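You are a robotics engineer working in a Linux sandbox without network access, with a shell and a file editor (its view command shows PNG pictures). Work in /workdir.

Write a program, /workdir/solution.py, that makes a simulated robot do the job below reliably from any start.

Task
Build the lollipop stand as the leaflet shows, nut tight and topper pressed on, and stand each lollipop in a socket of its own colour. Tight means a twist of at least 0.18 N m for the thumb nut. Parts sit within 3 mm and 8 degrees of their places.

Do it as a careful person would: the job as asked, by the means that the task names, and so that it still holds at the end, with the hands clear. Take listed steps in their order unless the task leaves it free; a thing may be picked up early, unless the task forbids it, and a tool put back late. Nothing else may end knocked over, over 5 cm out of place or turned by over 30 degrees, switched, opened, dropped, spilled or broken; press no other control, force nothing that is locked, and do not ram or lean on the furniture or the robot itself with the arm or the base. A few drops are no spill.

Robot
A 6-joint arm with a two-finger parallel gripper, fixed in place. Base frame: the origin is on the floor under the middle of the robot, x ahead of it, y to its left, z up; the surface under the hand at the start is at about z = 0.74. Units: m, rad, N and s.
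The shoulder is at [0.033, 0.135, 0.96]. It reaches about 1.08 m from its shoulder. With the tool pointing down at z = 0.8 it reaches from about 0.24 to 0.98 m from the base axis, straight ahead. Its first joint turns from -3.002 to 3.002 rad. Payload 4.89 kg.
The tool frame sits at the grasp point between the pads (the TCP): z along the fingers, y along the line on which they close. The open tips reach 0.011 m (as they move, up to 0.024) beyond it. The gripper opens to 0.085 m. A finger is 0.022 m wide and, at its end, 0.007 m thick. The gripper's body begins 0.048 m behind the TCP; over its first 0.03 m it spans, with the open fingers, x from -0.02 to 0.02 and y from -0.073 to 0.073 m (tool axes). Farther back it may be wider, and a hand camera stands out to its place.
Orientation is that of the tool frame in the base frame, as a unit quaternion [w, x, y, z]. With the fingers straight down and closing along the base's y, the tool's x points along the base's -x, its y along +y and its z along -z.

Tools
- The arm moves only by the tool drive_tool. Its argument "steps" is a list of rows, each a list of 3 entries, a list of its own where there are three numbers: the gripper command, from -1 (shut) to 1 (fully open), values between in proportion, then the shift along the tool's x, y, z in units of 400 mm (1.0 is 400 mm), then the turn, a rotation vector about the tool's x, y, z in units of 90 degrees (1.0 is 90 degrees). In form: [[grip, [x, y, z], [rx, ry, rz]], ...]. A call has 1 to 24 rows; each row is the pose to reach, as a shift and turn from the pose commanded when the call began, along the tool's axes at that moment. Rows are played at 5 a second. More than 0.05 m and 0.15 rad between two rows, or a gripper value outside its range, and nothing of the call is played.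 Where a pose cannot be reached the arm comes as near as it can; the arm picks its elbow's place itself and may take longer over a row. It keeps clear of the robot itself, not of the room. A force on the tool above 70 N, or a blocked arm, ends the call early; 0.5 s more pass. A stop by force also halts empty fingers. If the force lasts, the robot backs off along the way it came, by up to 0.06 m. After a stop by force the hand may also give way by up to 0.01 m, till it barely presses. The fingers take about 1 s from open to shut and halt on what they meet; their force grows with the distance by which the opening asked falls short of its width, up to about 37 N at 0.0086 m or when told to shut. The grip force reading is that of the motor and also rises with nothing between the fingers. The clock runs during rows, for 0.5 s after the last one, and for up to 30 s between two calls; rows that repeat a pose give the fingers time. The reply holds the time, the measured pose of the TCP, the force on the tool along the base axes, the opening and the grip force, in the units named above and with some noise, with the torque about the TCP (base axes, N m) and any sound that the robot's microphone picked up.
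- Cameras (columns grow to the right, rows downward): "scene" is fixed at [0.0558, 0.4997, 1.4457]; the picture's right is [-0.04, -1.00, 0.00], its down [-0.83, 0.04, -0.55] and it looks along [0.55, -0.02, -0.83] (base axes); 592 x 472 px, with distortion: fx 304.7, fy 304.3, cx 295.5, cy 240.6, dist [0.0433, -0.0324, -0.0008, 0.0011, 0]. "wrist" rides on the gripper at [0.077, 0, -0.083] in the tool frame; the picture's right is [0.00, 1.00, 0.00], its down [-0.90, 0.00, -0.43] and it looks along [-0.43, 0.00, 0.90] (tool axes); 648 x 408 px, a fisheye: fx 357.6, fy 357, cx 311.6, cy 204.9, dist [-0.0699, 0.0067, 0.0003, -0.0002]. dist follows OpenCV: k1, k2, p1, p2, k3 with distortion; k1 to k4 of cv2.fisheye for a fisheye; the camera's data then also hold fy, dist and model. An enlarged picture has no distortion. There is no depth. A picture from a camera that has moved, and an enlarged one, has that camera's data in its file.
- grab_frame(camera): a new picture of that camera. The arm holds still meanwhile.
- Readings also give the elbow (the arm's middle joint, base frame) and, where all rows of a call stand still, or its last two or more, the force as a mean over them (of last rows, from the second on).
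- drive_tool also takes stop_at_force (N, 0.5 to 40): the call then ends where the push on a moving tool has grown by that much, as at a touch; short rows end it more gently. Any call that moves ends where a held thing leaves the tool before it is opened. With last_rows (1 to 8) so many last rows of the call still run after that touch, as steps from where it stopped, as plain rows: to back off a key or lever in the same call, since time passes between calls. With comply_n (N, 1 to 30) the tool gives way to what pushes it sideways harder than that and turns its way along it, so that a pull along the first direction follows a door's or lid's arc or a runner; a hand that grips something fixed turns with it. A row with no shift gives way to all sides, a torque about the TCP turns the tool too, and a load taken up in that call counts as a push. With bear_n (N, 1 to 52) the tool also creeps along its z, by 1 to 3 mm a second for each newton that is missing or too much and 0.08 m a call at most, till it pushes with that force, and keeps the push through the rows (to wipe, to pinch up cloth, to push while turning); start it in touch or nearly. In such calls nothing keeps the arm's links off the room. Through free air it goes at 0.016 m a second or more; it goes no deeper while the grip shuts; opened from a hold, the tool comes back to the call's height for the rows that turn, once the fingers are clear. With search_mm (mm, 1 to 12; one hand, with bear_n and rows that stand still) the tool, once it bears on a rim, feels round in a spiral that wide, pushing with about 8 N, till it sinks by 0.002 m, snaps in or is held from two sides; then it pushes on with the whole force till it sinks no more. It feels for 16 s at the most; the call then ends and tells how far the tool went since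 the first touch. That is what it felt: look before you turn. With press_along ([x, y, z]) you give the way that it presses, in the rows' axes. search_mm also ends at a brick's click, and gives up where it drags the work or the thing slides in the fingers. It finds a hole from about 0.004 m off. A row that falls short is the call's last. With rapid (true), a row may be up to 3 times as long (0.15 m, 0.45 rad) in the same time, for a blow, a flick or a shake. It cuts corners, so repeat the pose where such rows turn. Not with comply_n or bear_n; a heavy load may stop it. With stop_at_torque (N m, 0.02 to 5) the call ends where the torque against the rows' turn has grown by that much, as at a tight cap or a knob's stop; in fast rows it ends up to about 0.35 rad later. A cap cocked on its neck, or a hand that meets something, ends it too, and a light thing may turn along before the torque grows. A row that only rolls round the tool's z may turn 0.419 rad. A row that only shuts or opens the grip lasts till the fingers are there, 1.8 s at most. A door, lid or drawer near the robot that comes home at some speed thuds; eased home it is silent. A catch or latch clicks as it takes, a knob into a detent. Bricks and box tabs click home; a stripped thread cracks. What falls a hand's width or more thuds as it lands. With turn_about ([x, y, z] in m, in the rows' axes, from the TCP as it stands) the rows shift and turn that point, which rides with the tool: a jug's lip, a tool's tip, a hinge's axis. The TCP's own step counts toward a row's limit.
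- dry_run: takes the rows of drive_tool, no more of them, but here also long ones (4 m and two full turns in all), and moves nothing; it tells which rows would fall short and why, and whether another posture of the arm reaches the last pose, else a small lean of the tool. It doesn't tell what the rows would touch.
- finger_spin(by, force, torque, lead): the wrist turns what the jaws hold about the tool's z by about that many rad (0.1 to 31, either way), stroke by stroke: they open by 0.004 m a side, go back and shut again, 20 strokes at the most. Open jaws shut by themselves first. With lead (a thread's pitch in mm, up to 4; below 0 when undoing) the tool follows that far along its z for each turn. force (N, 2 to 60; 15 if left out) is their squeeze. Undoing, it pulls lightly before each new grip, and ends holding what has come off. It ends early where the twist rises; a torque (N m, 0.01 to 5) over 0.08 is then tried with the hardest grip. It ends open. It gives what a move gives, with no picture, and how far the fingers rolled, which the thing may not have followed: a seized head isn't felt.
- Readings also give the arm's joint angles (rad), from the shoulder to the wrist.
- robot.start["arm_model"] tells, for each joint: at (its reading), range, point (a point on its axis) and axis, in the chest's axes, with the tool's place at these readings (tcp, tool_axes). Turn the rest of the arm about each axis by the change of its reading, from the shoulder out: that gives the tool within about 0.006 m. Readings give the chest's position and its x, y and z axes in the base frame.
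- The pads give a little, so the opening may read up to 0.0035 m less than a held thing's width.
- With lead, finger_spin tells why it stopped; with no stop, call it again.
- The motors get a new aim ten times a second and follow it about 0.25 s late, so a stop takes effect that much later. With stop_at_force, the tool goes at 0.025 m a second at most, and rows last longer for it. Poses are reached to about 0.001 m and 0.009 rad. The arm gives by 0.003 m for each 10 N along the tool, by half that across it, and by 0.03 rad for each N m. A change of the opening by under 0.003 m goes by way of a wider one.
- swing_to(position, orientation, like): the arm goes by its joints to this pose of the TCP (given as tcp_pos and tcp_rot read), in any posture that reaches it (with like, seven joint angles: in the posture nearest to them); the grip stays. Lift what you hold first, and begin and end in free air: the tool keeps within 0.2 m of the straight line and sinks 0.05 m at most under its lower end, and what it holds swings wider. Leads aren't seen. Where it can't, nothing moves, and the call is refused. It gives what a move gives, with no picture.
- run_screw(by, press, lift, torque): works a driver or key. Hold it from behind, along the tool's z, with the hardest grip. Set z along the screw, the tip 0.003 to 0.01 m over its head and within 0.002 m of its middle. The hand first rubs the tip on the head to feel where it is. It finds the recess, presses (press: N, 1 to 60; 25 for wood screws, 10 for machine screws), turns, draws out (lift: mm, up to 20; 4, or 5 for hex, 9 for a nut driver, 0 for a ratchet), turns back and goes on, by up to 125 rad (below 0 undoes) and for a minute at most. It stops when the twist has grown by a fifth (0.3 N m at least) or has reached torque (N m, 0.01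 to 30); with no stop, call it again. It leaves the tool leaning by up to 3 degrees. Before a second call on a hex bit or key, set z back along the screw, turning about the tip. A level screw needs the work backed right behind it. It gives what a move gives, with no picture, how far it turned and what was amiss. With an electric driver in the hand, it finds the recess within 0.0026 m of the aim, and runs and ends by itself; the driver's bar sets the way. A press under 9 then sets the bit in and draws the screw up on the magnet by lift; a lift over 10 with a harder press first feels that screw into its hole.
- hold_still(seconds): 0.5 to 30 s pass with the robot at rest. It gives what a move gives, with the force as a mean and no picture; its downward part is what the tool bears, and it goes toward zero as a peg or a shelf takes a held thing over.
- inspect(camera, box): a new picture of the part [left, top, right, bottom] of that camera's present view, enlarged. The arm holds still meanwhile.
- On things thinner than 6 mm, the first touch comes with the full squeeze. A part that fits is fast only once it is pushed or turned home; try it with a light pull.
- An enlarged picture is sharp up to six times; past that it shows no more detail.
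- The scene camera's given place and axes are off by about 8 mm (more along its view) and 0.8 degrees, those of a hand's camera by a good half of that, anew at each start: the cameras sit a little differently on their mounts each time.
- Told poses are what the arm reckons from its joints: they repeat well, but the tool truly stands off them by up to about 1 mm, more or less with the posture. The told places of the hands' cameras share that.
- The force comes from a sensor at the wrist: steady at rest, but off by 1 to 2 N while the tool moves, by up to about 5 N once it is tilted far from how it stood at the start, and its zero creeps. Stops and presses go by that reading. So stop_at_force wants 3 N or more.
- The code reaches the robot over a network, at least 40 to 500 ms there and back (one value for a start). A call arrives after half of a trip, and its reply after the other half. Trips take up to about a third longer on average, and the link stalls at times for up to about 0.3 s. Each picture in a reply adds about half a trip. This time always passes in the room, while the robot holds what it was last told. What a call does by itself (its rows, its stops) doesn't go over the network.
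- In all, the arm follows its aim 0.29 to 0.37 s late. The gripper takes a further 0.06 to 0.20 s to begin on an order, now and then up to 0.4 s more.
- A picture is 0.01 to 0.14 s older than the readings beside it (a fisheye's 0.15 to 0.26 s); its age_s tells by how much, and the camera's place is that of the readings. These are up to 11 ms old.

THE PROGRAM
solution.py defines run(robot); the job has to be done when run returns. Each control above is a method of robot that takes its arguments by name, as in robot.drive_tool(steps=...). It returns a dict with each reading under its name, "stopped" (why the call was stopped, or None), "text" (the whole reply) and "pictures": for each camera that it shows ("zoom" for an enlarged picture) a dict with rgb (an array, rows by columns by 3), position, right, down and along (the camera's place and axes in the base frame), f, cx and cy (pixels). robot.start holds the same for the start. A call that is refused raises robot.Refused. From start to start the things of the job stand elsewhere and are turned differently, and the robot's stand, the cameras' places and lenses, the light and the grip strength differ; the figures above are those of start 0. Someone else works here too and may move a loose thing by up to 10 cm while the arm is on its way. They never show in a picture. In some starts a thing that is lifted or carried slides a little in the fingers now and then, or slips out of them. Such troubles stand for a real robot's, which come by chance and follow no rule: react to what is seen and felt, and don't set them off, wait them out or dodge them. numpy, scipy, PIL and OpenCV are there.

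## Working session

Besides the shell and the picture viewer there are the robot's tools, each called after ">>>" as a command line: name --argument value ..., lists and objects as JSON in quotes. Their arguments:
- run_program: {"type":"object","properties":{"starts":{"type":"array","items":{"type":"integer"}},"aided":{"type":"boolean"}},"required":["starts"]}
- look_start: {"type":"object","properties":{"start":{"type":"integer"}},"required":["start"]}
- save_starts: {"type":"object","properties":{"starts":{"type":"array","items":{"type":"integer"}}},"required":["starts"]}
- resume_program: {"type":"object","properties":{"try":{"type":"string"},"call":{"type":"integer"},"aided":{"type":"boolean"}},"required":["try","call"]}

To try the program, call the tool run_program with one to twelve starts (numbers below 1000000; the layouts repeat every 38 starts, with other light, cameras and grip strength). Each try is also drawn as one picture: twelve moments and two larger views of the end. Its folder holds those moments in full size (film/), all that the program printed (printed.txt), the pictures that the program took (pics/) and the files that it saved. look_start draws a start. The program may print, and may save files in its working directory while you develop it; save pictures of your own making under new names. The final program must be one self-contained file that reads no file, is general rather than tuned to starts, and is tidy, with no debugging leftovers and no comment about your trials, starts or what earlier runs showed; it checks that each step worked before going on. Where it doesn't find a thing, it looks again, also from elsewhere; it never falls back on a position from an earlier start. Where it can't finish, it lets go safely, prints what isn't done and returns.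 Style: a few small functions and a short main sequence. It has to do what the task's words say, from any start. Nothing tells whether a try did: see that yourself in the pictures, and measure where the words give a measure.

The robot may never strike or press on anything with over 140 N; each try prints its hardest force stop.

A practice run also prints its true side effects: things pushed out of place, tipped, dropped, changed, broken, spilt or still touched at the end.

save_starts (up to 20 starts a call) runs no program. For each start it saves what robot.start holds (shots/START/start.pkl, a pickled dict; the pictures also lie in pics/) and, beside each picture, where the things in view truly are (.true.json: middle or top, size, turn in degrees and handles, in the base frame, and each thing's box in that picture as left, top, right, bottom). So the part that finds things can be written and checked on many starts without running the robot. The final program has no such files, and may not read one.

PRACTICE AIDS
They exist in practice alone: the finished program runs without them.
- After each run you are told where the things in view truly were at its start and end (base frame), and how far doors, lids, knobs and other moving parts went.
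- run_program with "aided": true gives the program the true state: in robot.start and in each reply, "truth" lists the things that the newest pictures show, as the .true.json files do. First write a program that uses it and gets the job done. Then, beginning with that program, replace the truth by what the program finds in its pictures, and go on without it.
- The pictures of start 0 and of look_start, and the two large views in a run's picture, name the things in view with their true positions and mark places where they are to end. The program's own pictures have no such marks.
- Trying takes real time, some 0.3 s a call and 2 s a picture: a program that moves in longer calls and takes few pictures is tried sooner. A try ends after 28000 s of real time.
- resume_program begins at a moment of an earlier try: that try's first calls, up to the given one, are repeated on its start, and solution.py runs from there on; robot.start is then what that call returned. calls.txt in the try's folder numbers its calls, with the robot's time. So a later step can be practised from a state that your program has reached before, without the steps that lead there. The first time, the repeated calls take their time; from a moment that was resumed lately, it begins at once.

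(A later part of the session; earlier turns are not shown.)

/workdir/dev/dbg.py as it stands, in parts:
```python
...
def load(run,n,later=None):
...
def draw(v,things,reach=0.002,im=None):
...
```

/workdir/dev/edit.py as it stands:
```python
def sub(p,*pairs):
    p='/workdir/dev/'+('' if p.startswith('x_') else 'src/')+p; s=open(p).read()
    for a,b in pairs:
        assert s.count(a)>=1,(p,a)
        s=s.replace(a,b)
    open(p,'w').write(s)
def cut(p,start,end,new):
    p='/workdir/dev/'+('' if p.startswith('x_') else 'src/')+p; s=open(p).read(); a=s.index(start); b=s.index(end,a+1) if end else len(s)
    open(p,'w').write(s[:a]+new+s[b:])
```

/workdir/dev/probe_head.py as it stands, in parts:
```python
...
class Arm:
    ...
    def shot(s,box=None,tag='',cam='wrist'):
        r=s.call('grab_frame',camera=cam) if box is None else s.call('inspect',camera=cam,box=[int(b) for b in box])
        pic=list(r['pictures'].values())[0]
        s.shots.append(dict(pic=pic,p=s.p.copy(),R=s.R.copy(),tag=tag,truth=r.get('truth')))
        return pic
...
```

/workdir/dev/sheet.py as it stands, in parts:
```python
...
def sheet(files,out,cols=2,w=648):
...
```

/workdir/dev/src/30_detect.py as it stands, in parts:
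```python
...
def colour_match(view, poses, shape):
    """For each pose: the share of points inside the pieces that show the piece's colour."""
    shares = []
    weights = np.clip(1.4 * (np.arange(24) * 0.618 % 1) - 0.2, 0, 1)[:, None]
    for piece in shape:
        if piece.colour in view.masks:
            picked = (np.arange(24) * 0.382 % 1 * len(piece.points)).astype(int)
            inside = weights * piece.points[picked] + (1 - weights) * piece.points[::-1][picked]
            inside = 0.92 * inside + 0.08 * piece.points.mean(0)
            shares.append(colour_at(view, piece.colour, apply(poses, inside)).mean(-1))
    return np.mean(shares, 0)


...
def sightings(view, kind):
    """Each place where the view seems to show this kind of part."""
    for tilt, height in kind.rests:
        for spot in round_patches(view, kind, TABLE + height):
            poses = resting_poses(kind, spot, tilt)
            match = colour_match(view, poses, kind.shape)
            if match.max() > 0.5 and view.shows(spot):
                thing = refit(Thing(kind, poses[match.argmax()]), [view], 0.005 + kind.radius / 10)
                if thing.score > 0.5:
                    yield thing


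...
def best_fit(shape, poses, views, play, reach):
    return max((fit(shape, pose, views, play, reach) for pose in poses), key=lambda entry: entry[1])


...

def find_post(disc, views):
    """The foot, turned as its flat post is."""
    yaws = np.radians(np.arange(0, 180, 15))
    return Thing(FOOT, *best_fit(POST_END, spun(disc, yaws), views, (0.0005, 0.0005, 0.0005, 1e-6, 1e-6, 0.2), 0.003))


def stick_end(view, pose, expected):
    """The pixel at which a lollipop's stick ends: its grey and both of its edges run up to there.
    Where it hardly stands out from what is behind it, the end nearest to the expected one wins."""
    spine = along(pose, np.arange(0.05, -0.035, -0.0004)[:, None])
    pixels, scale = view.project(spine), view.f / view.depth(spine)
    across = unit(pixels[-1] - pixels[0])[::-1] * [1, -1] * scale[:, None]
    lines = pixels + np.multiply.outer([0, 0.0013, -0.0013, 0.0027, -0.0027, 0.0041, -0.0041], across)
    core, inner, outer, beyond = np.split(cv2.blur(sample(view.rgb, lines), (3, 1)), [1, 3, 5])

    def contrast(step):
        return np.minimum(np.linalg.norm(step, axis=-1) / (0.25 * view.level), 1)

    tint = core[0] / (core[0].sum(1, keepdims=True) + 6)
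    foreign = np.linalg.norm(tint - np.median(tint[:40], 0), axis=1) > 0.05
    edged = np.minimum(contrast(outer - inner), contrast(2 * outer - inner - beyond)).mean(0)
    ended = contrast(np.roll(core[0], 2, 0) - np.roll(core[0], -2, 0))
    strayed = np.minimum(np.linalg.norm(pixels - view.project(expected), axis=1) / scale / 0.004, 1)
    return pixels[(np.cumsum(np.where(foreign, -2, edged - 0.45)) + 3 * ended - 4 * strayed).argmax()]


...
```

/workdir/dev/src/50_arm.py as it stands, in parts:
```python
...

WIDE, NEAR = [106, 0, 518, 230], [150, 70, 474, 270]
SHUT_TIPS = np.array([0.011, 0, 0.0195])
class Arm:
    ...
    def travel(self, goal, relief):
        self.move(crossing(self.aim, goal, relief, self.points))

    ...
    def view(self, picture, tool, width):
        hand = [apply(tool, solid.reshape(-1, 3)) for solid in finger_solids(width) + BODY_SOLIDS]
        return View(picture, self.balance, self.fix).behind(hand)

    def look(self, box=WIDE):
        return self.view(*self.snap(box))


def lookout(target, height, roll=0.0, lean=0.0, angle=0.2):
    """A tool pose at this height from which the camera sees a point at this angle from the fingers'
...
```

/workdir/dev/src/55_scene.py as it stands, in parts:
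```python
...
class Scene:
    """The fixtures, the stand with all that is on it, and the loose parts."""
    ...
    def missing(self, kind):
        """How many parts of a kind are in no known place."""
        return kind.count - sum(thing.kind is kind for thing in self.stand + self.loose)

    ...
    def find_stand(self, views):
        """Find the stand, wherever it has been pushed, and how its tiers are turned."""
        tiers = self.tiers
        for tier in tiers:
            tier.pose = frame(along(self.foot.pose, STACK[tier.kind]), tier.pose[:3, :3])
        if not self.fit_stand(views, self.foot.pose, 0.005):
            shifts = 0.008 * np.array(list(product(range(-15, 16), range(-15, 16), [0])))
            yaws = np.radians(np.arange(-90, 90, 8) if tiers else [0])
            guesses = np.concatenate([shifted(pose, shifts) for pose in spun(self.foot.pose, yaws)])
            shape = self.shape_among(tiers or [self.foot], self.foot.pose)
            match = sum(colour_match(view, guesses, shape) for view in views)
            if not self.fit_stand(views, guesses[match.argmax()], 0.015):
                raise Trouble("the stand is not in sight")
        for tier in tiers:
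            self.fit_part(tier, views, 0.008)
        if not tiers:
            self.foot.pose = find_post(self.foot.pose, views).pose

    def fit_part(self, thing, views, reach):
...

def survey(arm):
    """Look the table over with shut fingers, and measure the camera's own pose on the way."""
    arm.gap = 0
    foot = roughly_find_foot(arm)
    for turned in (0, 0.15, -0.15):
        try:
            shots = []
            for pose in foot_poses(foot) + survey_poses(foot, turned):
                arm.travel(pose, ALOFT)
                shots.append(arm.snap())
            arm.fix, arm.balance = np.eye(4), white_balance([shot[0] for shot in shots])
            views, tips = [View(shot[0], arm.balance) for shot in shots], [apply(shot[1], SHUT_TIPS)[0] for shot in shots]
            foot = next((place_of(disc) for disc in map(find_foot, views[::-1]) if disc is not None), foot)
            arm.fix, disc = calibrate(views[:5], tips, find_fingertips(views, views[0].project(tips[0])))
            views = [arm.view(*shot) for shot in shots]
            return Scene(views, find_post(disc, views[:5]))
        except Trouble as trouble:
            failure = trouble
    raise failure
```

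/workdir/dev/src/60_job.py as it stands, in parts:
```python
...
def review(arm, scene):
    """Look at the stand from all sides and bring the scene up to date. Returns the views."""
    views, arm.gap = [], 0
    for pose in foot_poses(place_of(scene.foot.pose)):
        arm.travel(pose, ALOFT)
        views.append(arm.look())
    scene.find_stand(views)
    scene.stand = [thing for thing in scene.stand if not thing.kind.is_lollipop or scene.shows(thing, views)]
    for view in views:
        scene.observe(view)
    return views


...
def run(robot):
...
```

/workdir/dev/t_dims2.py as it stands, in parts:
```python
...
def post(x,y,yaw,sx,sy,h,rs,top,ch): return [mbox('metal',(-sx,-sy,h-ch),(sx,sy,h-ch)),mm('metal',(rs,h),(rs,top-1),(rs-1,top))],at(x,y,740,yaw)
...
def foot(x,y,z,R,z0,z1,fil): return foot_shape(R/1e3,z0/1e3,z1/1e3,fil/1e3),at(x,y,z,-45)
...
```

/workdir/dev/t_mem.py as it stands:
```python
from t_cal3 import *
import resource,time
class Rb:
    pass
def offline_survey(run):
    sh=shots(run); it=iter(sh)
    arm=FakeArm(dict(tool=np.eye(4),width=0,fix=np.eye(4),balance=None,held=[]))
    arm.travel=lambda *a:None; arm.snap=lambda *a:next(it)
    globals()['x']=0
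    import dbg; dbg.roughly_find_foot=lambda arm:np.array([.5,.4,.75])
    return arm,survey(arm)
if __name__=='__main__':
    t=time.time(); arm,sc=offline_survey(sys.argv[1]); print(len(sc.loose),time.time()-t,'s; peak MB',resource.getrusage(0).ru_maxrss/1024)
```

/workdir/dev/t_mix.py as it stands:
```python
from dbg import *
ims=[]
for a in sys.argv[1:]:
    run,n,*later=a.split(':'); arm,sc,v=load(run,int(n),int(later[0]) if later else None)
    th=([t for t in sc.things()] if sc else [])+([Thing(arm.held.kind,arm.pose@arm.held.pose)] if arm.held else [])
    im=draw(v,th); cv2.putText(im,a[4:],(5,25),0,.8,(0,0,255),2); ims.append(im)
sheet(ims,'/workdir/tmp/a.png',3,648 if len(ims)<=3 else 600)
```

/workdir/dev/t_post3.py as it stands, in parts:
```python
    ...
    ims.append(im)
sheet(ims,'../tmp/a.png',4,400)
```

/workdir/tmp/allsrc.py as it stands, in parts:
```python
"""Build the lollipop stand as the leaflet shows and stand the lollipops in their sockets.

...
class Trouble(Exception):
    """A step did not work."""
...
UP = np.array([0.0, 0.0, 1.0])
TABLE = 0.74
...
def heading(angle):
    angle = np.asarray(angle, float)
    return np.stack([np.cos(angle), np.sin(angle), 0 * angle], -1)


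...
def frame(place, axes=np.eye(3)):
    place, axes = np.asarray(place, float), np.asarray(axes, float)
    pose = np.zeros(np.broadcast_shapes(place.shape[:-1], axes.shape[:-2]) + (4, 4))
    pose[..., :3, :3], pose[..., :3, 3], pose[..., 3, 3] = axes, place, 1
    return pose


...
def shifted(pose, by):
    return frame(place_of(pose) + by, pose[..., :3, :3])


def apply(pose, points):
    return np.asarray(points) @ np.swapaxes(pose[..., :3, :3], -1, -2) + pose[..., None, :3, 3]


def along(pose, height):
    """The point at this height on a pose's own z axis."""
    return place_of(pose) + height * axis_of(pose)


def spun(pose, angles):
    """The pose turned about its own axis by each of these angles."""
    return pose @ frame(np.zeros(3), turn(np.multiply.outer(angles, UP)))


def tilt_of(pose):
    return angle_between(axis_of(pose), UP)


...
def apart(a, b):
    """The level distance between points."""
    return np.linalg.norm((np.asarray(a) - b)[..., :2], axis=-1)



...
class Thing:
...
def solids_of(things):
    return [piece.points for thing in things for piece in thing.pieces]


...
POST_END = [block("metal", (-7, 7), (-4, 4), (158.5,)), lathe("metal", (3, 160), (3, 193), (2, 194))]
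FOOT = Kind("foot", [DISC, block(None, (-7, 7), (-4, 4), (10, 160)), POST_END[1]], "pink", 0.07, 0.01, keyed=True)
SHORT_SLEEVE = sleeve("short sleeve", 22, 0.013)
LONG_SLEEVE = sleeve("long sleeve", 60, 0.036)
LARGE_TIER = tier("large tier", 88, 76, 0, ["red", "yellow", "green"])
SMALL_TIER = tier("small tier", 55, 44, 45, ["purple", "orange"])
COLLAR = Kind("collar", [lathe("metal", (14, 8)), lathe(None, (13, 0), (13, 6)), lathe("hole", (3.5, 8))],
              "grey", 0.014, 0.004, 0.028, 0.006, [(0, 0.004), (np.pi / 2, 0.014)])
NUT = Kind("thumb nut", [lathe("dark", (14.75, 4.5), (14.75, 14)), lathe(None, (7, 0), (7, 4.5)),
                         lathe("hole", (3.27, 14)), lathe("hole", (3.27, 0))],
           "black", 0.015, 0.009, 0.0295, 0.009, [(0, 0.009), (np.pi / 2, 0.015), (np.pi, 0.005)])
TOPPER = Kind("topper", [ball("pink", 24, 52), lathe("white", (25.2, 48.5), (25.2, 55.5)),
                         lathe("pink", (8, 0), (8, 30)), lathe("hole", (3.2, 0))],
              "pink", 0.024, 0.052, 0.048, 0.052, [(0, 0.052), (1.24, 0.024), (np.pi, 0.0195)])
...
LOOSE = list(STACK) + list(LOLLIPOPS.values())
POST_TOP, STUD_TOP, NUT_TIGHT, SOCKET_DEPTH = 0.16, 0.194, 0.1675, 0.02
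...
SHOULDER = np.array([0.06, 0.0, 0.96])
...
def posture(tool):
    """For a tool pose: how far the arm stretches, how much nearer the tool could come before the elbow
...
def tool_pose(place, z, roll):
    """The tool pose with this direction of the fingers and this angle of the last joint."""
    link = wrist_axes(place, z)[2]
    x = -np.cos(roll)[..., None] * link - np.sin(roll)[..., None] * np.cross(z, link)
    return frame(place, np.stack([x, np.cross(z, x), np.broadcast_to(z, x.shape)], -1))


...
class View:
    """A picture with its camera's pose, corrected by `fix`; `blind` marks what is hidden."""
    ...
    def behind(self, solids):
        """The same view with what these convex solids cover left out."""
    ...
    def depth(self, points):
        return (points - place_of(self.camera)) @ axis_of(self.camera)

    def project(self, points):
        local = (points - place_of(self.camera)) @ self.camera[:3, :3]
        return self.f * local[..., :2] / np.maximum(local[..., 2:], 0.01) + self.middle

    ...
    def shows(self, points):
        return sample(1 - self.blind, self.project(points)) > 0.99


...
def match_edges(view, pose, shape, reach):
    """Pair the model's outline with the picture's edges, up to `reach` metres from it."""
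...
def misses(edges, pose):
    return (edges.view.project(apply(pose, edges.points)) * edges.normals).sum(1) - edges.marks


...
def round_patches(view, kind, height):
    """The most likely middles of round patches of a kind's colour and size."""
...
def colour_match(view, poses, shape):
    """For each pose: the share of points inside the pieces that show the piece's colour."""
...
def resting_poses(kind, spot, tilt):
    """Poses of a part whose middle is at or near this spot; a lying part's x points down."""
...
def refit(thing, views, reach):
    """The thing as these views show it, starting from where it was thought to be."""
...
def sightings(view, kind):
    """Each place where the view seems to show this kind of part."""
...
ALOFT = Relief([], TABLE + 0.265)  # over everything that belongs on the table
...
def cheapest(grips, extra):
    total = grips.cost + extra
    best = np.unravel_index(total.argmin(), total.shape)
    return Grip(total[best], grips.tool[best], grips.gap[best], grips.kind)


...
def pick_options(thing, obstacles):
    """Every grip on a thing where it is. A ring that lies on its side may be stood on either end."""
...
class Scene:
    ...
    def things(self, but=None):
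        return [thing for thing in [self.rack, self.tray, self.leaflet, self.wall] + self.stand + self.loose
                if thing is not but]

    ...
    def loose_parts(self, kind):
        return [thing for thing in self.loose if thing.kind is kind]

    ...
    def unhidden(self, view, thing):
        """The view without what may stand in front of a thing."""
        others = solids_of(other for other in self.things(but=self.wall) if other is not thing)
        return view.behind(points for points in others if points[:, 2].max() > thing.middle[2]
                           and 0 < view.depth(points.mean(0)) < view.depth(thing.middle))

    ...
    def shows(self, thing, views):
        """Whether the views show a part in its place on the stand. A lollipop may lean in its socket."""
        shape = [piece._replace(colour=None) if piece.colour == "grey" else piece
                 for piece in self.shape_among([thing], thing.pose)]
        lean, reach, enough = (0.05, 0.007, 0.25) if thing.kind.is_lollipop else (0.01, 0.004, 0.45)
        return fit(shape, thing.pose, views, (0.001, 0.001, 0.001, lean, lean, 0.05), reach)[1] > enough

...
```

```bash
cd /workdir/dev; python - <<'E'
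from edit import *
cut('30_detect.py','def find_post(','def stick_end(','')
sub('50_arm.py',("WIDE, NEAR = [106, 0, 518, 230], [150, 70, 474, 270]","WIDE, NEAR, AHEAD = [106, 0, 518, 230], [150, 70, 474, 270], [250, 0, 374, 100]  # parts of the wrist camera's view"))
sub('55_scene.py',("""        if not tiers:
            self.foot.pose = find_post(self.foot.pose, views).pose
""",""),
("def survey(arm):",'''def find_post(arm, disc):
    """The foot's pose, turned as its flat post is: from an enlarged picture straight down the post."""
    arm.travel(lookout(along(disc, POST_TOP), 1.03, angle=0), ALOFT)
    guesses, play = spun(disc, np.radians(np.arange(0, 180, 20))), (0.002, 0.002, 0.0003, 1e-6, 1e-6, 0.3)
    pose, score = best_fit(POST_END, guesses, [arm.look(AHEAD)], play, 0.004)
    if score < 0.6:
        raise Trouble("the post is not in sight")
    return pose


def survey(arm):'''),
("""            views = [arm.view(*shot) for shot in shots]
            return Scene(views, find_post(disc, views[:5]))
""","""            return Scene([arm.view(*shot) for shot in shots], Thing(FOOT, find_post(arm, disc)))
"""),
("""            views, tips = [View(shot[0], arm.balance) for shot in shots], [apply(shot[1], SHUT_TIPS)[0] for shot in shots]
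""","""            views = [View(picture, arm.balance) for picture, _, _ in shots]
            tips = [apply(tool, SHUT_TIPS)[0] for _, tool, _ in shots]
"""))
sub('60_job.py',("""    scene.find_stand(views)
""","""    scene.find_stand(views)
    if not scene.tiers:
        scene.foot.pose = find_post(arm, scene.foot.pose)
"""))
E
cat > t_surv.py <<'E'
from t_mem import *
import dbg
dbg.find_post=lambda arm,disc:disc
def truth(start):
    d=json.load(open(glob.glob(f'/workdir/shots/{start}/pics/*scene*.true.json')[0])); return d['things'] if isinstance(d,dict) else d
def check(run):
    arm,sc=offline_survey(run); T=[t for t in truth(int(run.split('start')[1])) if t['name']!='stand foot']; used=set(); out=''
    for t in T:
        c=[(np.linalg.norm(along(x.pose,x.kind.length/2)-t['centre']),i) for i,x in enumerate(sc.loose) if t['name'] in x.kind.name]
        d,i=min(c,default=(9,0))
        if d<0.012: used.add(i)
        else: out+=f" MISS {t['name']} {t['centre'][:2]} d={d*1e3:.0f}"
    for i,x in enumerate(sc.loose):
        if i not in used and (x.score<0.8 or any(t['name'] in x.kind.name for t in T)): out+=f' EXTRA {x.kind.name} {(x.middle*1e3).round()} {x.score:.2f}'
    print(run,len(sc.loose),[k.name for k in LOOSE if sc.missing(k)],out,flush=True)
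if __name__=='__main__':
    for r in sys.argv[1:]: check(r)
E
(python t_surv.py 026_start10 026_start13 026_start14 026_start17 026_start21 026_start8 025_start10 025_start29 > ../tmp/o1 2>&1 &  python t_surv.py 025_start35 025_start7 025_start8 023_start1 023_start2 023_start6 015_start0 015_start5 > ../tmp/o2 2>&1; wait); cat ../tmp/o1 ../tmp/o2
```

```text
026_start10 17 [] 
026_start13 16 ['long sleeve']  MISS long sleeve [-0.003, 0.786] d=9000
026_start14 17 [] 
026_start17 17 [] 
026_start21 17 [] 
026_start8 17 [] 
025_start10 15 ['small tier', 'topper']  MISS small tier [0.458, 0.78] d=9000
025_start29 17 []  EXTRA thumb nut [216. 637. 749.] 0.78
025_start35 17 [] 
025_start7 17 [] 
025_start8 17 [] 
023_start1 17 [] 
023_start2 17 [] 
023_start6 17 [] 
015_start0 17 []  EXTRA thumb nut [232. 527. 749.] 0.68
015_start5 17 []  EXTRA topper [182. 340. 764.] 0.74
```

```bash
cd /workdir/dev; cat t_sight.py; python t_mix.py 025_start10:7:13 025_start10:8:13 025_start10:9:13 026_start13:8 026_start13:9 026_start13:10
```

```text
from dbg import *
run,kind=sys.argv[1],KINDS[sys.argv[2]]
for n in map(int,sys.argv[3:]):
    arm,sc,v=load(run,n,max(n,13))
    print(n,[((1000*t.middle).round().astype(int).tolist(),int(np.degrees(tilt_of(t.pose))),round(t.score,2)) for t in sorted(sightings(v,kind),key=lambda t:-t.score)[:3]])
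```

View /workdir/tmp/a.png

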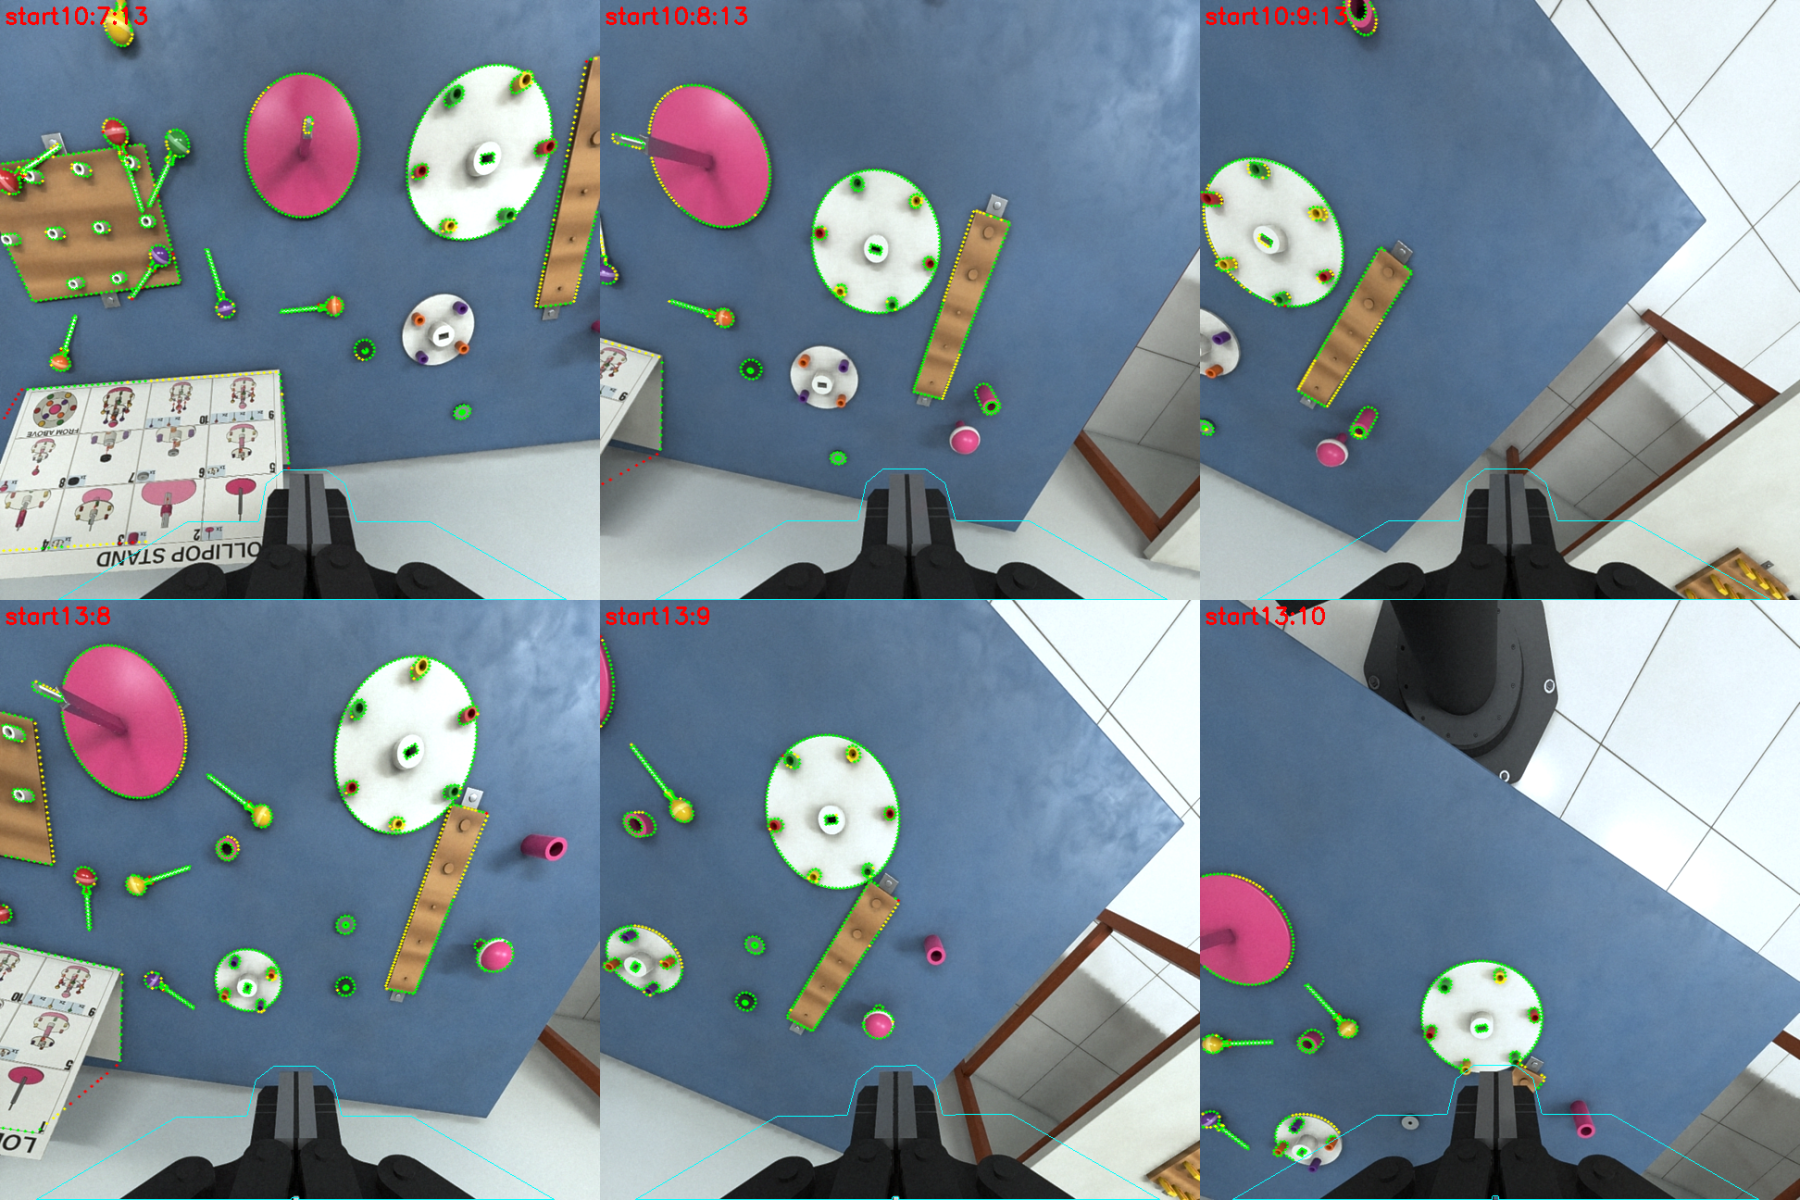

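```bash
cd /workdir/dev; cat > t_why.py <<'E'
from t_surv import *
run,kind=sys.argv[1],KINDS[sys.argv[2]]; near=np.array(list(map(float,sys.argv[3].split(','))))
for n in map(int,sys.argv[4:]):
    arm,sc,v=load(run,n,max(n,13)); v=v.behind(solids_of(sc.stand+[sc.leaflet]))
    for tilt,height in kind.rests:
        spots=round_patches(v,kind,TABLE+height)
        for k,spot in enumerate(spots):
            if apart(spot,[*near,0])<0.05:
                poses=resting_poses(kind,spot,tilt); m=colour_match(v,poses,kind.shape); t=refit(Thing(kind,poses[m.argmax()]),[v],0.005+kind.radius/10)
                print(n,f'tilt {tilt:.1f} rank {k}/{len(spots)}',(spot*1e3).round(),f'match {m.max():.2f} shows {v.shows(spot)} ->',(t.middle*1e3).round(),f'tilt {np.degrees(tilt_of(t.pose)):.0f} s {t.score:.2f}')
E
python t_why.py 025_start10 "small tier" .458,.78 7 8;  python t_why.py 025_start10 "topper" .25,.98 8 9; python t_why.py 026_start13 "long sleeve" 0,.786 8 9 10; grep -n "scene:" -A12 ../runs/025_start10/log.txt | cut -c1-200
```

```text
7 tilt 0.0 rank 0/5 [456. 776. 745.] match 0.40 shows True -> [458. 783. 745.] tilt 0 s 0.95
8 tilt 0.0 rank 0/5 [453. 779. 745.] match 0.41 shows True -> [458. 782. 745.] tilt 0 s 0.93
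8 tilt 0.0 rank 0/2 [298. 980. 792.] match 0.41 shows True -> [296. 977. 792.] tilt 0 s 0.97
8 tilt 1.2 rank 1/2 [232. 942. 764.] match 0.42 shows True -> [232. 942. 764.] tilt 71 s 0.06
8 tilt 3.1 rank 1/2 [233. 944. 760.] match 0.33 shows True -> [233. 943. 760.] tilt 179 s 0.15
9 tilt 1.2 rank 1/3 [240. 939. 764.] match 0.48 shows True -> [241. 939. 764.] tilt 71 s 0.03
9 tilt 3.1 rank 1/3 [244. 943. 760.] match 0.37 shows True -> [243. 941. 760.] tilt 174 s 0.17
8 tilt 0.0 rank 1/5 [-19. 799. 770.] match 1.00 shows True -> [-18. 797. 770.] tilt 0 s 0.30
8 tilt 0.0 rank 2/5 [  5. 777. 770.] match 0.99 shows True -> [-13. 793. 770.] tilt 0 s 0.32
8 tilt 1.6 rank 1/5 [-28. 806. 754.] match 1.00 shows True -> [-24. 802. 754.] tilt 90 s 0.32
8 tilt 1.6 rank 2/5 [ -1. 782. 754.] match 1.00 shows True -> [-15. 799. 754.] tilt 90 s 0.36
9 tilt 0.0 rank 1/5 [ -6. 798. 770.] match 0.96 shows True -> [ -6. 807. 770.] tilt 0 s 0.32
9 tilt 1.6 rank 1/5 [ -5. 803. 754.] match 0.96 shows True -> [ -8. 805. 754.] tilt 90 s 0.39
9 tilt 1.6 rank 2/5 [ -5. 787. 754.] match 0.96 shows True -> [ -3. 784. 754.] tilt 90 s 0.26
10 tilt 0.0 rank 0/2 [ -5. 766. 770.] match 0.72 shows True -> [ -4. 781. 772.] tilt 10 s 0.40
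10 tilt 1.6 rank 0/2 [ -5. 778. 754.] match 0.72 shows True -> [ 13. 778. 754.] tilt 90 s 0.16
2:[  25   51.4] scene: foot [415.7 474.5 741.4] yaw 46.5 0.5 fixtures [0.77, 0.59, 0.51] loose 15 [] fix [-3.3  1.  -4.6] [-0.2  0.3 -0.1]
3-[  25   51.4] PICK short sleeve [106. 459. 752.] tilt 1 goals 1
4-[  27   77.4]   #13 confirm short sleeve s 1.00 moved [-0.2 -2.1  0.6] tilt 1
5-[  28   79.8]    grasp  cost 2.1 gap 45 lean [40. -0.] tool tilt 41
6-[  32   88.1]   #14 hold s [0.8] grip [ 2.4 -0.1 15.6] lean [40.3  0. ] tip moved [ 0. -0.  0.] w 26.8
7-[  34   92.3]   #15 hold s [0.73] grip [ 2.4  0.2 15.4] lean [40.5  0.1] tip moved [ 0.1  0.3 -0.2] w 26.8
8-[  34   92.3]        host foot [-0.9 -1.3  0.1] turn [0.1 0.1 0.2] s [0.81, 0.77]
9-[  38  108.3]    lower on foot short 0.1 raised 0.0 side [-0.2 -0.3] short sleeve
10-[  41  112.6]   #16 shows short sleeve True [0.93]
11-[  41  112.6]   #16 left short sleeve at goal
12-[  41  112.6] PICK large tier [284. 654. 747.] tilt 0 goals 1
13-[  43  118.3]   #17 confirm large tier s 0.84 moved [-0.1 -3.5  0.1] tilt 0
14-[  44  120.7]    grasp  cost 2.5 gap 50 lean [40.  0.] tool tilt 40
```

```bash
cd /workdir/dev; cat > t_zoom.py <<'E'
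from t_surv import *
def crop(v,things,c,k=5,half=200,mask=None):
    c=v.project(c); im=np.clip(v.rgb*(110/v.level),0,255).astype('u1')[:,:,::-1]
    if mask: im=np.repeat(np.uint8(v.masks[mask]*255)[:,:,None],3,2)
    M=np.float32([[k,0,half-k*c[0]],[0,k,half-k*c[1]]]); im=cv2.warpAffine(im,M,(2*half,2*half),flags=cv2.INTER_LINEAR)
    for t in things:
        e=match_edges(v,t.pose,t.kind.shape,0.001); p=v.project(apply(t.pose,e.points)); m=misses(e,t.pose)
        for q,cl,x in zip(p,e.clear,m): cv2.circle(im,tuple(((q-c)*k+half).round().astype(int)),2,(0,255,0) if cl and abs(x)<1.2 else (0,255,255) if cl else (0,0,255),-1)
    return im
if __name__=='__main__':
    ims=[]; t=Thing(LONG_SLEEVE,frame([-.003,.786,.74]))
    for mask in (None,'pink'):
      for n in (8,9,10):
        arm,sc,v=load('026_start13',n); ims.append(crop(v,[t],t.middle,4,mask=mask)); print(refit(t,[v],.003).score)
    sheet(ims,'../tmp/a.png',6,300)
E
python t_zoom.py
```

```text
1.0
0.9705882352941176
0.36
1.0
0.9705882352941176
0.36
```

View /workdir/tmp/a.png

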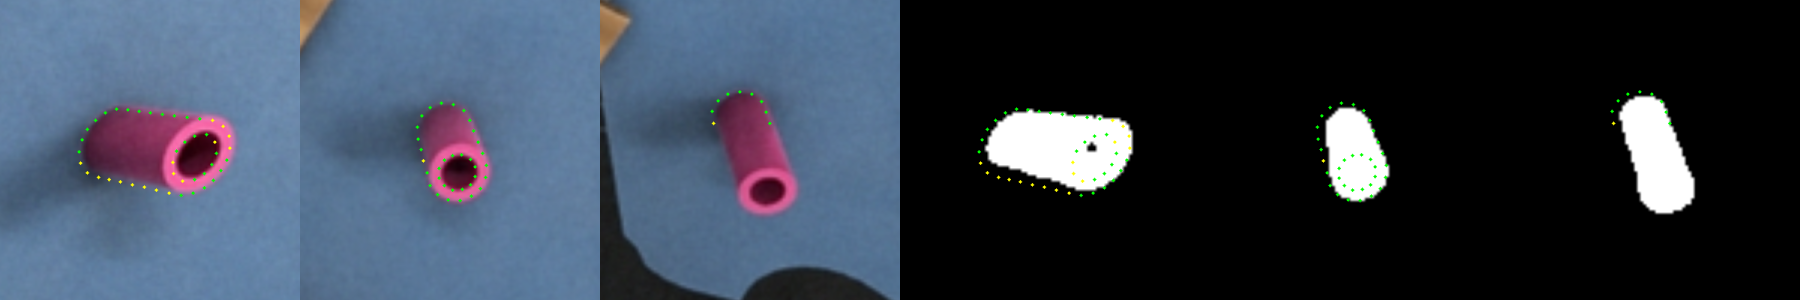

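```bash
cd /workdir/dev; python - <<'E'
from edit import *
sub('30_detect.py',("np.arange(24) * 0.618 % 1","np.arange(24) * 0.755 % 1"),("np.arange(24) * 0.382 % 1","np.arange(24) * 0.57 % 1"),("match.max() > 0.5 and","match.max() > 0.3 and"))
E
(python t_surv.py 026_start10 026_start13 026_start14 026_start17 026_start21 026_start8 025_start10 025_start29 > ../tmp/o1 2>&1 &  time python t_surv.py 025_start35 025_start7 025_start8 023_start1 023_start2 023_start6 015_start0 015_start5 > ../tmp/o2 2>&1; wait); cat ../tmp/o1 ../tmp/o2
```

```text
026_start10 17 [] 
026_start13 17 [] 
026_start14 17 [] 
026_start17 17 [] 
026_start21 17 [] 
026_start8 17 [] 
025_start10 17 [] 
025_start29 17 []  EXTRA thumb nut [216. 637. 749.] 0.78
025_start35 17 [] 
025_start7 17 [] 
025_start8 17 [] 
023_start1 17 [] 
023_start2 17 [] 
023_start6 17 [] 
015_start0 17 []  EXTRA thumb nut [232. 527. 749.] 0.68
015_start5 17 []  EXTRA topper [182. 340. 764.] 0.74
real	2m34.409s
user	5m1.556s
sys	0m2.500s
```

```bash
cd /workdir/dev; grep -nE "collar" ../runs/025_start10/log.txt | sed -e 's/ lollipop/-l/g' -e 's/array//g' -e 's/  */ /g' | cut -c1-200 | head -40; echo; grep -nE "collar|nut" ../runs/025_start7/log.txt | sed -e 's/ lollipop/-l/g' -e 's/array//g' -e 's/  */ /g' | cut -c1-200 | head -70
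```

```text
81:[ 166 402.9] #45 confirm collar s 0.00 moved [0. 0. 0.] tilt 0
82:[ 166 402.9] !! TROUBLE the collar is not where it was
84:[ 177 426.7] #50 observe: gone [] new [('collar', ([564., 311., 744.]), 0.55)]
85:[ 179 434.6] #51 confirm collar s 0.28 moved [0.1 0.2 0. ] tilt 0
86:[ 179 434.6] #51 observe: gone [] new [('collar', ([652., 228., 744.]), 0.72)]
87:[ 179 434.6] !! TROUBLE the collar is not where it was
89:[ 193 467.2] #57 confirm collar s 0.20 moved [-2.5 -1.6 -0. ] tilt 0
90:[ 193 467.2] #57 observe: gone [] new [('collar', ([555., 325., 744.]), np.float64(0.42))]
91:[ 193 467.2] !! TROUBLE the collar is not where it was
93:[ 207 500.7] #63 confirm collar s 0.32 moved [-0.8 -1.1 -0. ] tilt 0
94:[ 207 500.7] #63 observe: gone [] new [('collar', ([652., 228., 744.]), 0.53)]
95:[ 207 500.7] !! TROUBLE the collar is not where it was
97:[ 221 533.2] #69 confirm collar s 0.24 moved [-0.7 -0.9 -0. ] tilt 0
98:[ 221 533.2] #69 observe: gone [] new [('collar', ([740., 325., 744.]), 0.58)]
99:[ 221 533.2] !! TROUBLE the collar is not where it was
101:[ 235 566.3] #75 confirm collar s 0.20 moved [-1.9 -1.2 -0. ] tilt 0
102:[ 235 566.3] !! TROUBLE the collar is not where it was
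104:[ 247 592.3] #80 observe: gone [] new [('collar', ([747., 312., 746.]), 0.59)]
105:[ 249 599.5] #81 confirm collar s 0.04 moved [-1.5 -0.9 -0.1] tilt 1
106:[ 249 599.5] !! TROUBLE the collar is not where it was
108:[ 261 625.5] #86 observe: gone [] new [('collar', ([124., 682., 754.]), 0.6)]
109:[ 264 634.7] #87 confirm collar s 0.08 moved [-0.2 0.1 0. ] tilt 90
110:[ 264 634.7] !! TROUBLE the collar is not where it was
112:[ 275 658.1] #92 observe: gone [] new [('collar', ([124., 682., 754.]), 0.6)]
113:[ 278 667.5] #93 confirm collar s 0.08 moved [0.1 0.2 0. ] tilt 90
114:[ 278 667.5] #93 observe: gone [] new [('collar', ([528., 925., 744.]), 0.76)]
115:[ 278 667.5] !! TROUBLE the collar is not where it was
117:[ 292 699.5] #99 confirm collar s 0.00 moved [0. 0. 0.] tilt 0
118:[ 292 699.5] !! TROUBLE the collar is not where it was
120:[ 303 723.6] #104 observe: gone [] new [('collar', ([124., 682., 754.]), 0.65)]
121:[ 306 732.8] #105 confirm collar s 0.08 moved [0.4 0. 0. ] tilt 90
122:[ 306 732.8] #105 observe: gone [] new [('collar', ([528., 925., 744.]), 0.76)]
123:[ 306 732.8] !! TROUBLE the collar is not where it was
125:[ 320 765.0] #111 confirm collar s 0.00 moved [-0. -0. 0.] tilt 0
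126:[ 320 765.0] !! TROUBLE the collar is not where it was
127:[ 320 765.0] !! TROUBLE the collar is not where it was

40:[ 88 199.0] PICK collar [108. 975. 744.] tilt 0 goals 1
41:[ 90 203.9] #29 confirm collar s 1.00 moved [1.2 1.4 0.4] tilt 0
47:[ 99 223.0] ?? MISSED foot short 11.8 raised 0.0 side [0.1 0.6] collar
49:[ 100 225.1] !! TROUBLE the collar slipped out of the fingers
53:[ 112 245.4] #36 observe: gone [] new [('collar', ([493., 270., 744.]), 0.56)]
54:[ 114 254.2] #37 confirm collar s 0.35 moved [-0.8 -1.7 0. ] tilt 1
55:[ 114 254.2] !! TROUBLE the collar is not where it was
57:[ 126 276.4] #42 observe: gone [] new [('collar', ([643., 349., 744.]), 0.6)]
58:[ 128 283.3] #43 confirm collar s 0.08 moved [ 0.6 -1.6 -0. ] tilt 0
59:[ 128 283.3] !! TROUBLE the collar is not where it was
61:[ 140 305.7] #48 observe: gone [] new [('collar', ([504., 394., 744.]), 0.59)]
62:[ 142 312.9] #49 confirm collar s 0.20 moved [-0.3 2.8 0. ] tilt 0
63:[ 142 312.9] #49 observe: gone [] new [('collar', ([636., 354., 744.]), 0.68)]
64:[ 142 312.9] !! TROUBLE the collar is not where it was
66:[ 156 341.4] #55 confirm collar s 0.12 moved [-0.8 0.1 -0. ] tilt 0
67:[ 156 341.4] !! TROUBLE the collar is not where it was
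69:[ 168 363.7] #60 observe: gone [] new [('collar', ([504., 394., 744.]), 0.56)]
70:[ 170 370.9] #61 confirm collar s 0.12 moved [-0.4 -0.1 -0. ] tilt 0
71:[ 170 370.9] !! TROUBLE the collar is not where it was
73:[ 182 392.8] PICK thumb nut [ 53. 935. 749.] tilt 0 goals 1
74:[ 184 400.7] #67 confirm thumb nut s 0.24 moved [0.1 0.8 0. ] tilt 0
75:[ 184 400.7] !! TROUBLE the thumb nut is not where it was
77:[ 196 425.9] #72 observe: gone [] new [('thumb nut', ([ 52., 932., 749.]), 0.82)]
78:[ 196 425.9] PICK thumb nut [ 52. 932. 749.] tilt 0 goals 1
79:[ 198 433.5] #73 confirm thumb nut s 0.25 moved [0.8 3.8 0. ] tilt 0
80:[ 198 433.5] !! TROUBLE the thumb nut is not where it was
82:[ 211 459.6] #78 observe: gone [] new [('thumb nut', ([ 52., 932., 749.]), 0.81)]
83:[ 211 459.6] PICK thumb nut [ 52. 932. 749.] tilt 0 goals 1
84:[ 213 466.9] #79 confirm thumb nut s 0.23 moved [0.7 3.7 0. ] tilt 0
85:[ 213 466.9] !! TROUBLE the thumb nut is not where it was
87:[ 226 493.0] #84 observe: gone [] new [('thumb nut', ([ 52., 932., 749.]), 0.81)]
88:[ 226 493.0] PICK thumb nut [ 52. 932. 749.] tilt 0 goals 1
89:[ 228 500.2] #85 confirm thumb nut s 0.25 moved [1. 3.6 0. ] tilt 0
90:[ 228 500.2] !! TROUBLE the thumb nut is not where it was
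92:[ 241 526.3] #90 observe: gone [] new [('thumb nut', ([ 52., 932., 749.]), 0.81)]
93:[ 241 526.3] PICK thumb nut [ 52. 932. 749.] tilt 0 goals 1
94:[ 243 533.5] #91 confirm thumb nut s 0.25 moved [1.3 3.4 0. ] tilt 0
95:[ 243 533.5] !! TROUBLE the thumb nut is not where it was
97:[ 256 559.6] #96 shows thumb nut False [0.03]
98:[ 262 572.8] #99 observe: gone [] new [('thumb nut', ([ 52., 935., 749.]), 1.0)]
99:[ 262 572.8] PICK thumb nut [ 52. 935. 749.] tilt 0 goals 1
100:[ 264 577.9] #100 confirm thumb nut s 1.00 moved [-0. 0. 0.2] tilt 0
106:[ 273 596.9] lower on foot short 0.5 raised 0.0 side [-0.6 -0.5] thumb nut
107:[ 276 600.0] #103 shows thumb nut True [0.67]
108:[ 276 600.0] #103 left thumb nut at goal
```

```bash
cd /workdir/dev; cat > t_conf.py <<'E'
from t_surv import *
ims=[]
for a in sys.argv[1:]:
    run,n,kind=a.split(':'); arm,sc,v=load(run,int(n)); ts=sorted(sc.loose_parts(KINDS[kind]),key=lambda t:v.depth(t.middle)); t=ts[0]; c=sc.unhidden(v,t)
    seen=refit(t,[c],0.008); print(a,round(seen.score,2),(seen.middle-t.middle)*1e3,v.project(t.middle),[(round(s.score,2),(s.middle*1e3).round()) for s in sightings(c,t.kind)])
    im=draw(c,[seen]); cv2.putText(im,a[4:],(5,25),0,.8,(0,0,255),2); ims.append(im)
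sheet(ims,'/workdir/tmp/a.png',3,648 if len(ims)<=3 else 600)
E
python t_conf.py "025_start10:45:collar" "025_start7:67:thumb nut" "025_start7:100:thumb nut"
```

```text
025_start10:45:collar 0.0 [0. 0. 0.] [342.3 526.6] []
025_start7:67:thumb nut 0.24 [0.1 0.8 0. ] [320.2 476.4] []
025_start7:100:thumb nut 1.0 [-0.   0.   0.2] [320.6 425.7] [(1.0, array([ 52., 936., 749.])), (0.86, array([ 53., 938., 746.]))]
```

View /workdir/tmp/a.png

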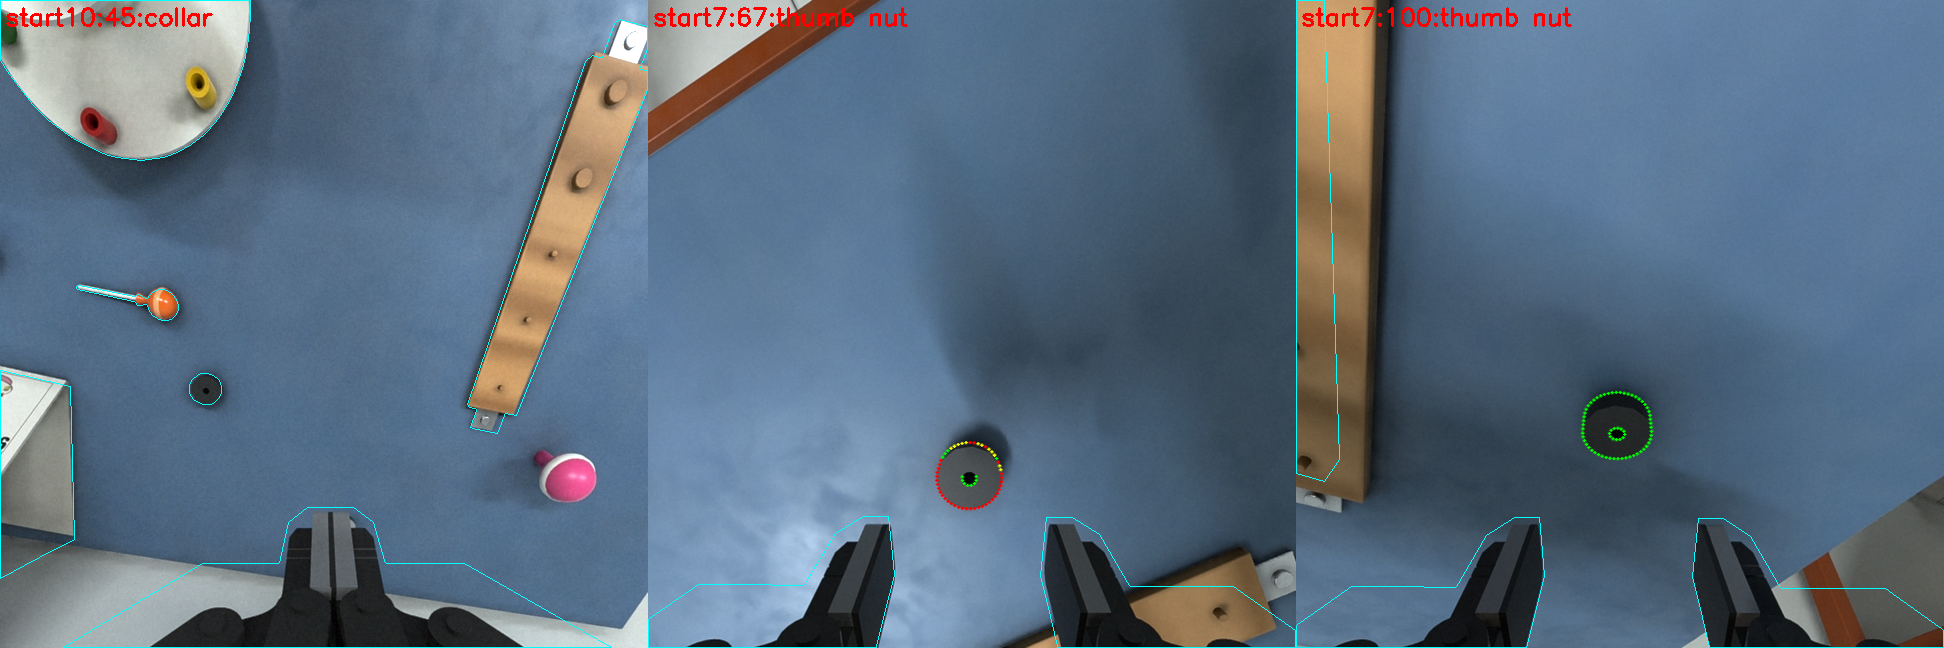

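```bash
cd /workdir/dev; cat > t_far.py <<'E'
from t_surv import *
far=[]
for s in range(38):
    for t in truth(s):
        far.append((apart(np.array(t['centre']),SHOULDER),s,t['name'],t['centre']))
far.sort(reverse=True)
for f in far[:14]: print(f)
for kind in (COLLAR,NUT,SHORT_SLEEVE,LONG_SLEEVE,SMALL_TIER,LARGE_TIER,TOPPER):
    out=kind.name
    for r in (0.9,0.95,1.0,1.02,1.04,1.06,1.08):
        t=Thing(kind,frame(SHOULDER*[1,1,0]+r*heading(1.0)+TABLE*UP)); g=cheapest(pick_options(t,[]),0)
        out+=f' | {r} {g.cost:.1f} t{180-np.degrees(tilt_of(g.tool)):.0f} z{(g.tool[2,3]-TABLE)*1e3:.0f}' if g.cost<np.inf else f' | {r} inf'
    print(out)
r=1.034
for tilt in range(20,75,5):
    z=np.sin(np.radians(tilt))*heading(1.0)-np.cos(np.radians(tilt))*UP
    tool=tool_pose(SHOULDER*[1,1,0]+r*heading(1.0)+(TABLE+.012)*UP-0.012*z,z,np.float64(0)); print(tilt,posture(tool).reach.round(3),posture(shifted(tool,.06*UP)).reach.round(3),posture(tool).links[:,2].min().round(3))
E
python t_far.py
```

```text
(np.float64(1.033515360311592), 10, 'collar', [0.525, 0.923, 0.744])
(np.float64(1.0320019379826764), 4, 'lollipop', [0.702, -0.808, 0.748])
(np.float64(1.0105231318480543), 33, 'thumb nut', [0.491, 0.914, 0.747])
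(np.float64(0.9943088051505931), 3, 'long sleeve', [0.489, 0.897, 0.753])
(np.float64(0.9933579415296381), 29, 'lollipop', [0.738, 0.726, 0.748])
(np.float64(0.9926756771473753), 1, 'small tier', [0.618, 0.821, 0.755])
(np.float64(0.9883162449337762), 0, 'short sleeve', [0.547, 0.86, 0.751])
(np.float64(0.9794947677246674), 4, 'lollipop', [0.781, -0.663, 0.748])
(np.float64(0.9782279897856123), 7, 'collar', [0.109, 0.977, 0.744])
(np.float64(0.9777284899193641), 12, 'small tier', [0.612, 0.807, 0.755])
(np.float64(0.9760338108897663), 15, 'lollipop', [0.709, -0.729, 0.756])
(np.float64(0.9752466354722789), 27, 'short sleeve', [0.301, 0.945, 0.751])
(np.float64(0.9687455806350809), 21, 'short sleeve', [0.338, 0.928, 0.751])
(np.float64(0.96654280815699), 15, 'small tier', [0.986, -0.277, 0.755])
collar | 0.9 0.1 t10 z27 | 0.95 0.3 t20 z27 | 1.0 0.7 t30 z27 | 1.02 1.1 t40 z27 | 1.04 1.7 t40 z27 | 1.06 inf | 1.08 inf
thumb nut | 0.9 0.1 t10 z27 | 0.95 0.3 t20 z27 | 1.0 0.7 t30 z27 | 1.02 1.1 t40 z27 | 1.04 1.7 t40 z27 | 1.06 inf | 1.08 inf
short sleeve | 0.9 0.1 t10 z27 | 0.95 0.3 t20 z27 | 1.0 0.7 t30 z27 | 1.02 1.1 t40 z27 | 1.04 1.7 t40 z27 | 1.06 inf | 1.08 inf
long sleeve | 0.9 0.1 t10 z49 | 0.95 0.3 t20 z48 | 1.0 0.8 t30 z47 | 1.02 1.1 t40 z46 | 1.04 1.6 t40 z46 | 1.06 2.4 t50 z44 | 1.08 inf
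small tier | 0.9 0.1 t10 z33 | 0.95 0.5 t20 z33 | 1.0 1.4 t30 z32 | 1.02 1.9 t40 z31 | 1.04 3.4 t40 z32 | 1.06 inf | 1.08 inf
large tier | 0.9 0.1 t10 z33 | 0.95 0.3 t20 z33 | 1.0 0.8 t30 z32 | 1.02 1.3 t40 z31 | 1.04 1.9 t40 z31 | 1.06 inf | 1.08 inf
topper | 0.9 0.6 t30 z61 | 0.95 0.6 t30 z61 | 1.0 0.8 t30 z61 | 1.02 1.1 t40 z60 | 1.04 1.6 t40 z60 | 1.06 2.4 t50 z59 | 1.08 inf
20 0.844 0.845 0.944
25 0.826 0.827 0.937
30 0.811 0.811 0.922
35 0.798 0.796 0.903
40 0.787 0.784 0.883
45 0.779 0.774 0.861
50 0.774 0.766 0.839
55 0.771 0.762 0.816
60 0.771 0.76 0.793
65 0.774 0.761 0.769
70 0.78 0.765 0.745
```

```bash
cd /workdir/dev; cat > t_far2.py <<'E'
from t_surv import *
arm,sc,v=load('025_start10',45); t=sc.loose_parts(COLLAR)[0]; print(t.middle*1e3,np.degrees(tilt_of(t.pose)),apart(t.middle,SHOULDER))
ob=solids_of(sc.things(but=t)); print('all',pick_options(t,ob).cost.min(),'none',pick_options(t,[]).cost.min())
for o in sc.things(but=t):
    c=pick_options(t,solids_of([o])).cost.min()
    if c>pick_options(t,[]).cost.min(): print(o.kind.name,c,apply(inv(o.pose),t.middle)*1e3)
print(sc.leaflet.pose*1e3, sc.wall.pose*1e3)
E
python t_far2.py
```

```text
[527.5 926.3 744.2] 0.07962119221424516 1.0375809052167884
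all inf none 1.5800535302276106
foot inf [[382.5 265.    1.7]]
small tier inf [[ 382.5  265.  -128.3]]
[[ 672.6  740.     0.   813. ]
 [-740.   672.6   -0.   466.7]
 [  -0.    -0.  1000.   740. ]
 [   0.     0.     0.  1000. ]] [[ 706.4  707.8   -0.   813. ]
 [-707.8  706.4   -0.1  466.7]
 [  -0.     0.1 1000.   740. ]
 [   0.     0.     0.  1000. ]]
```

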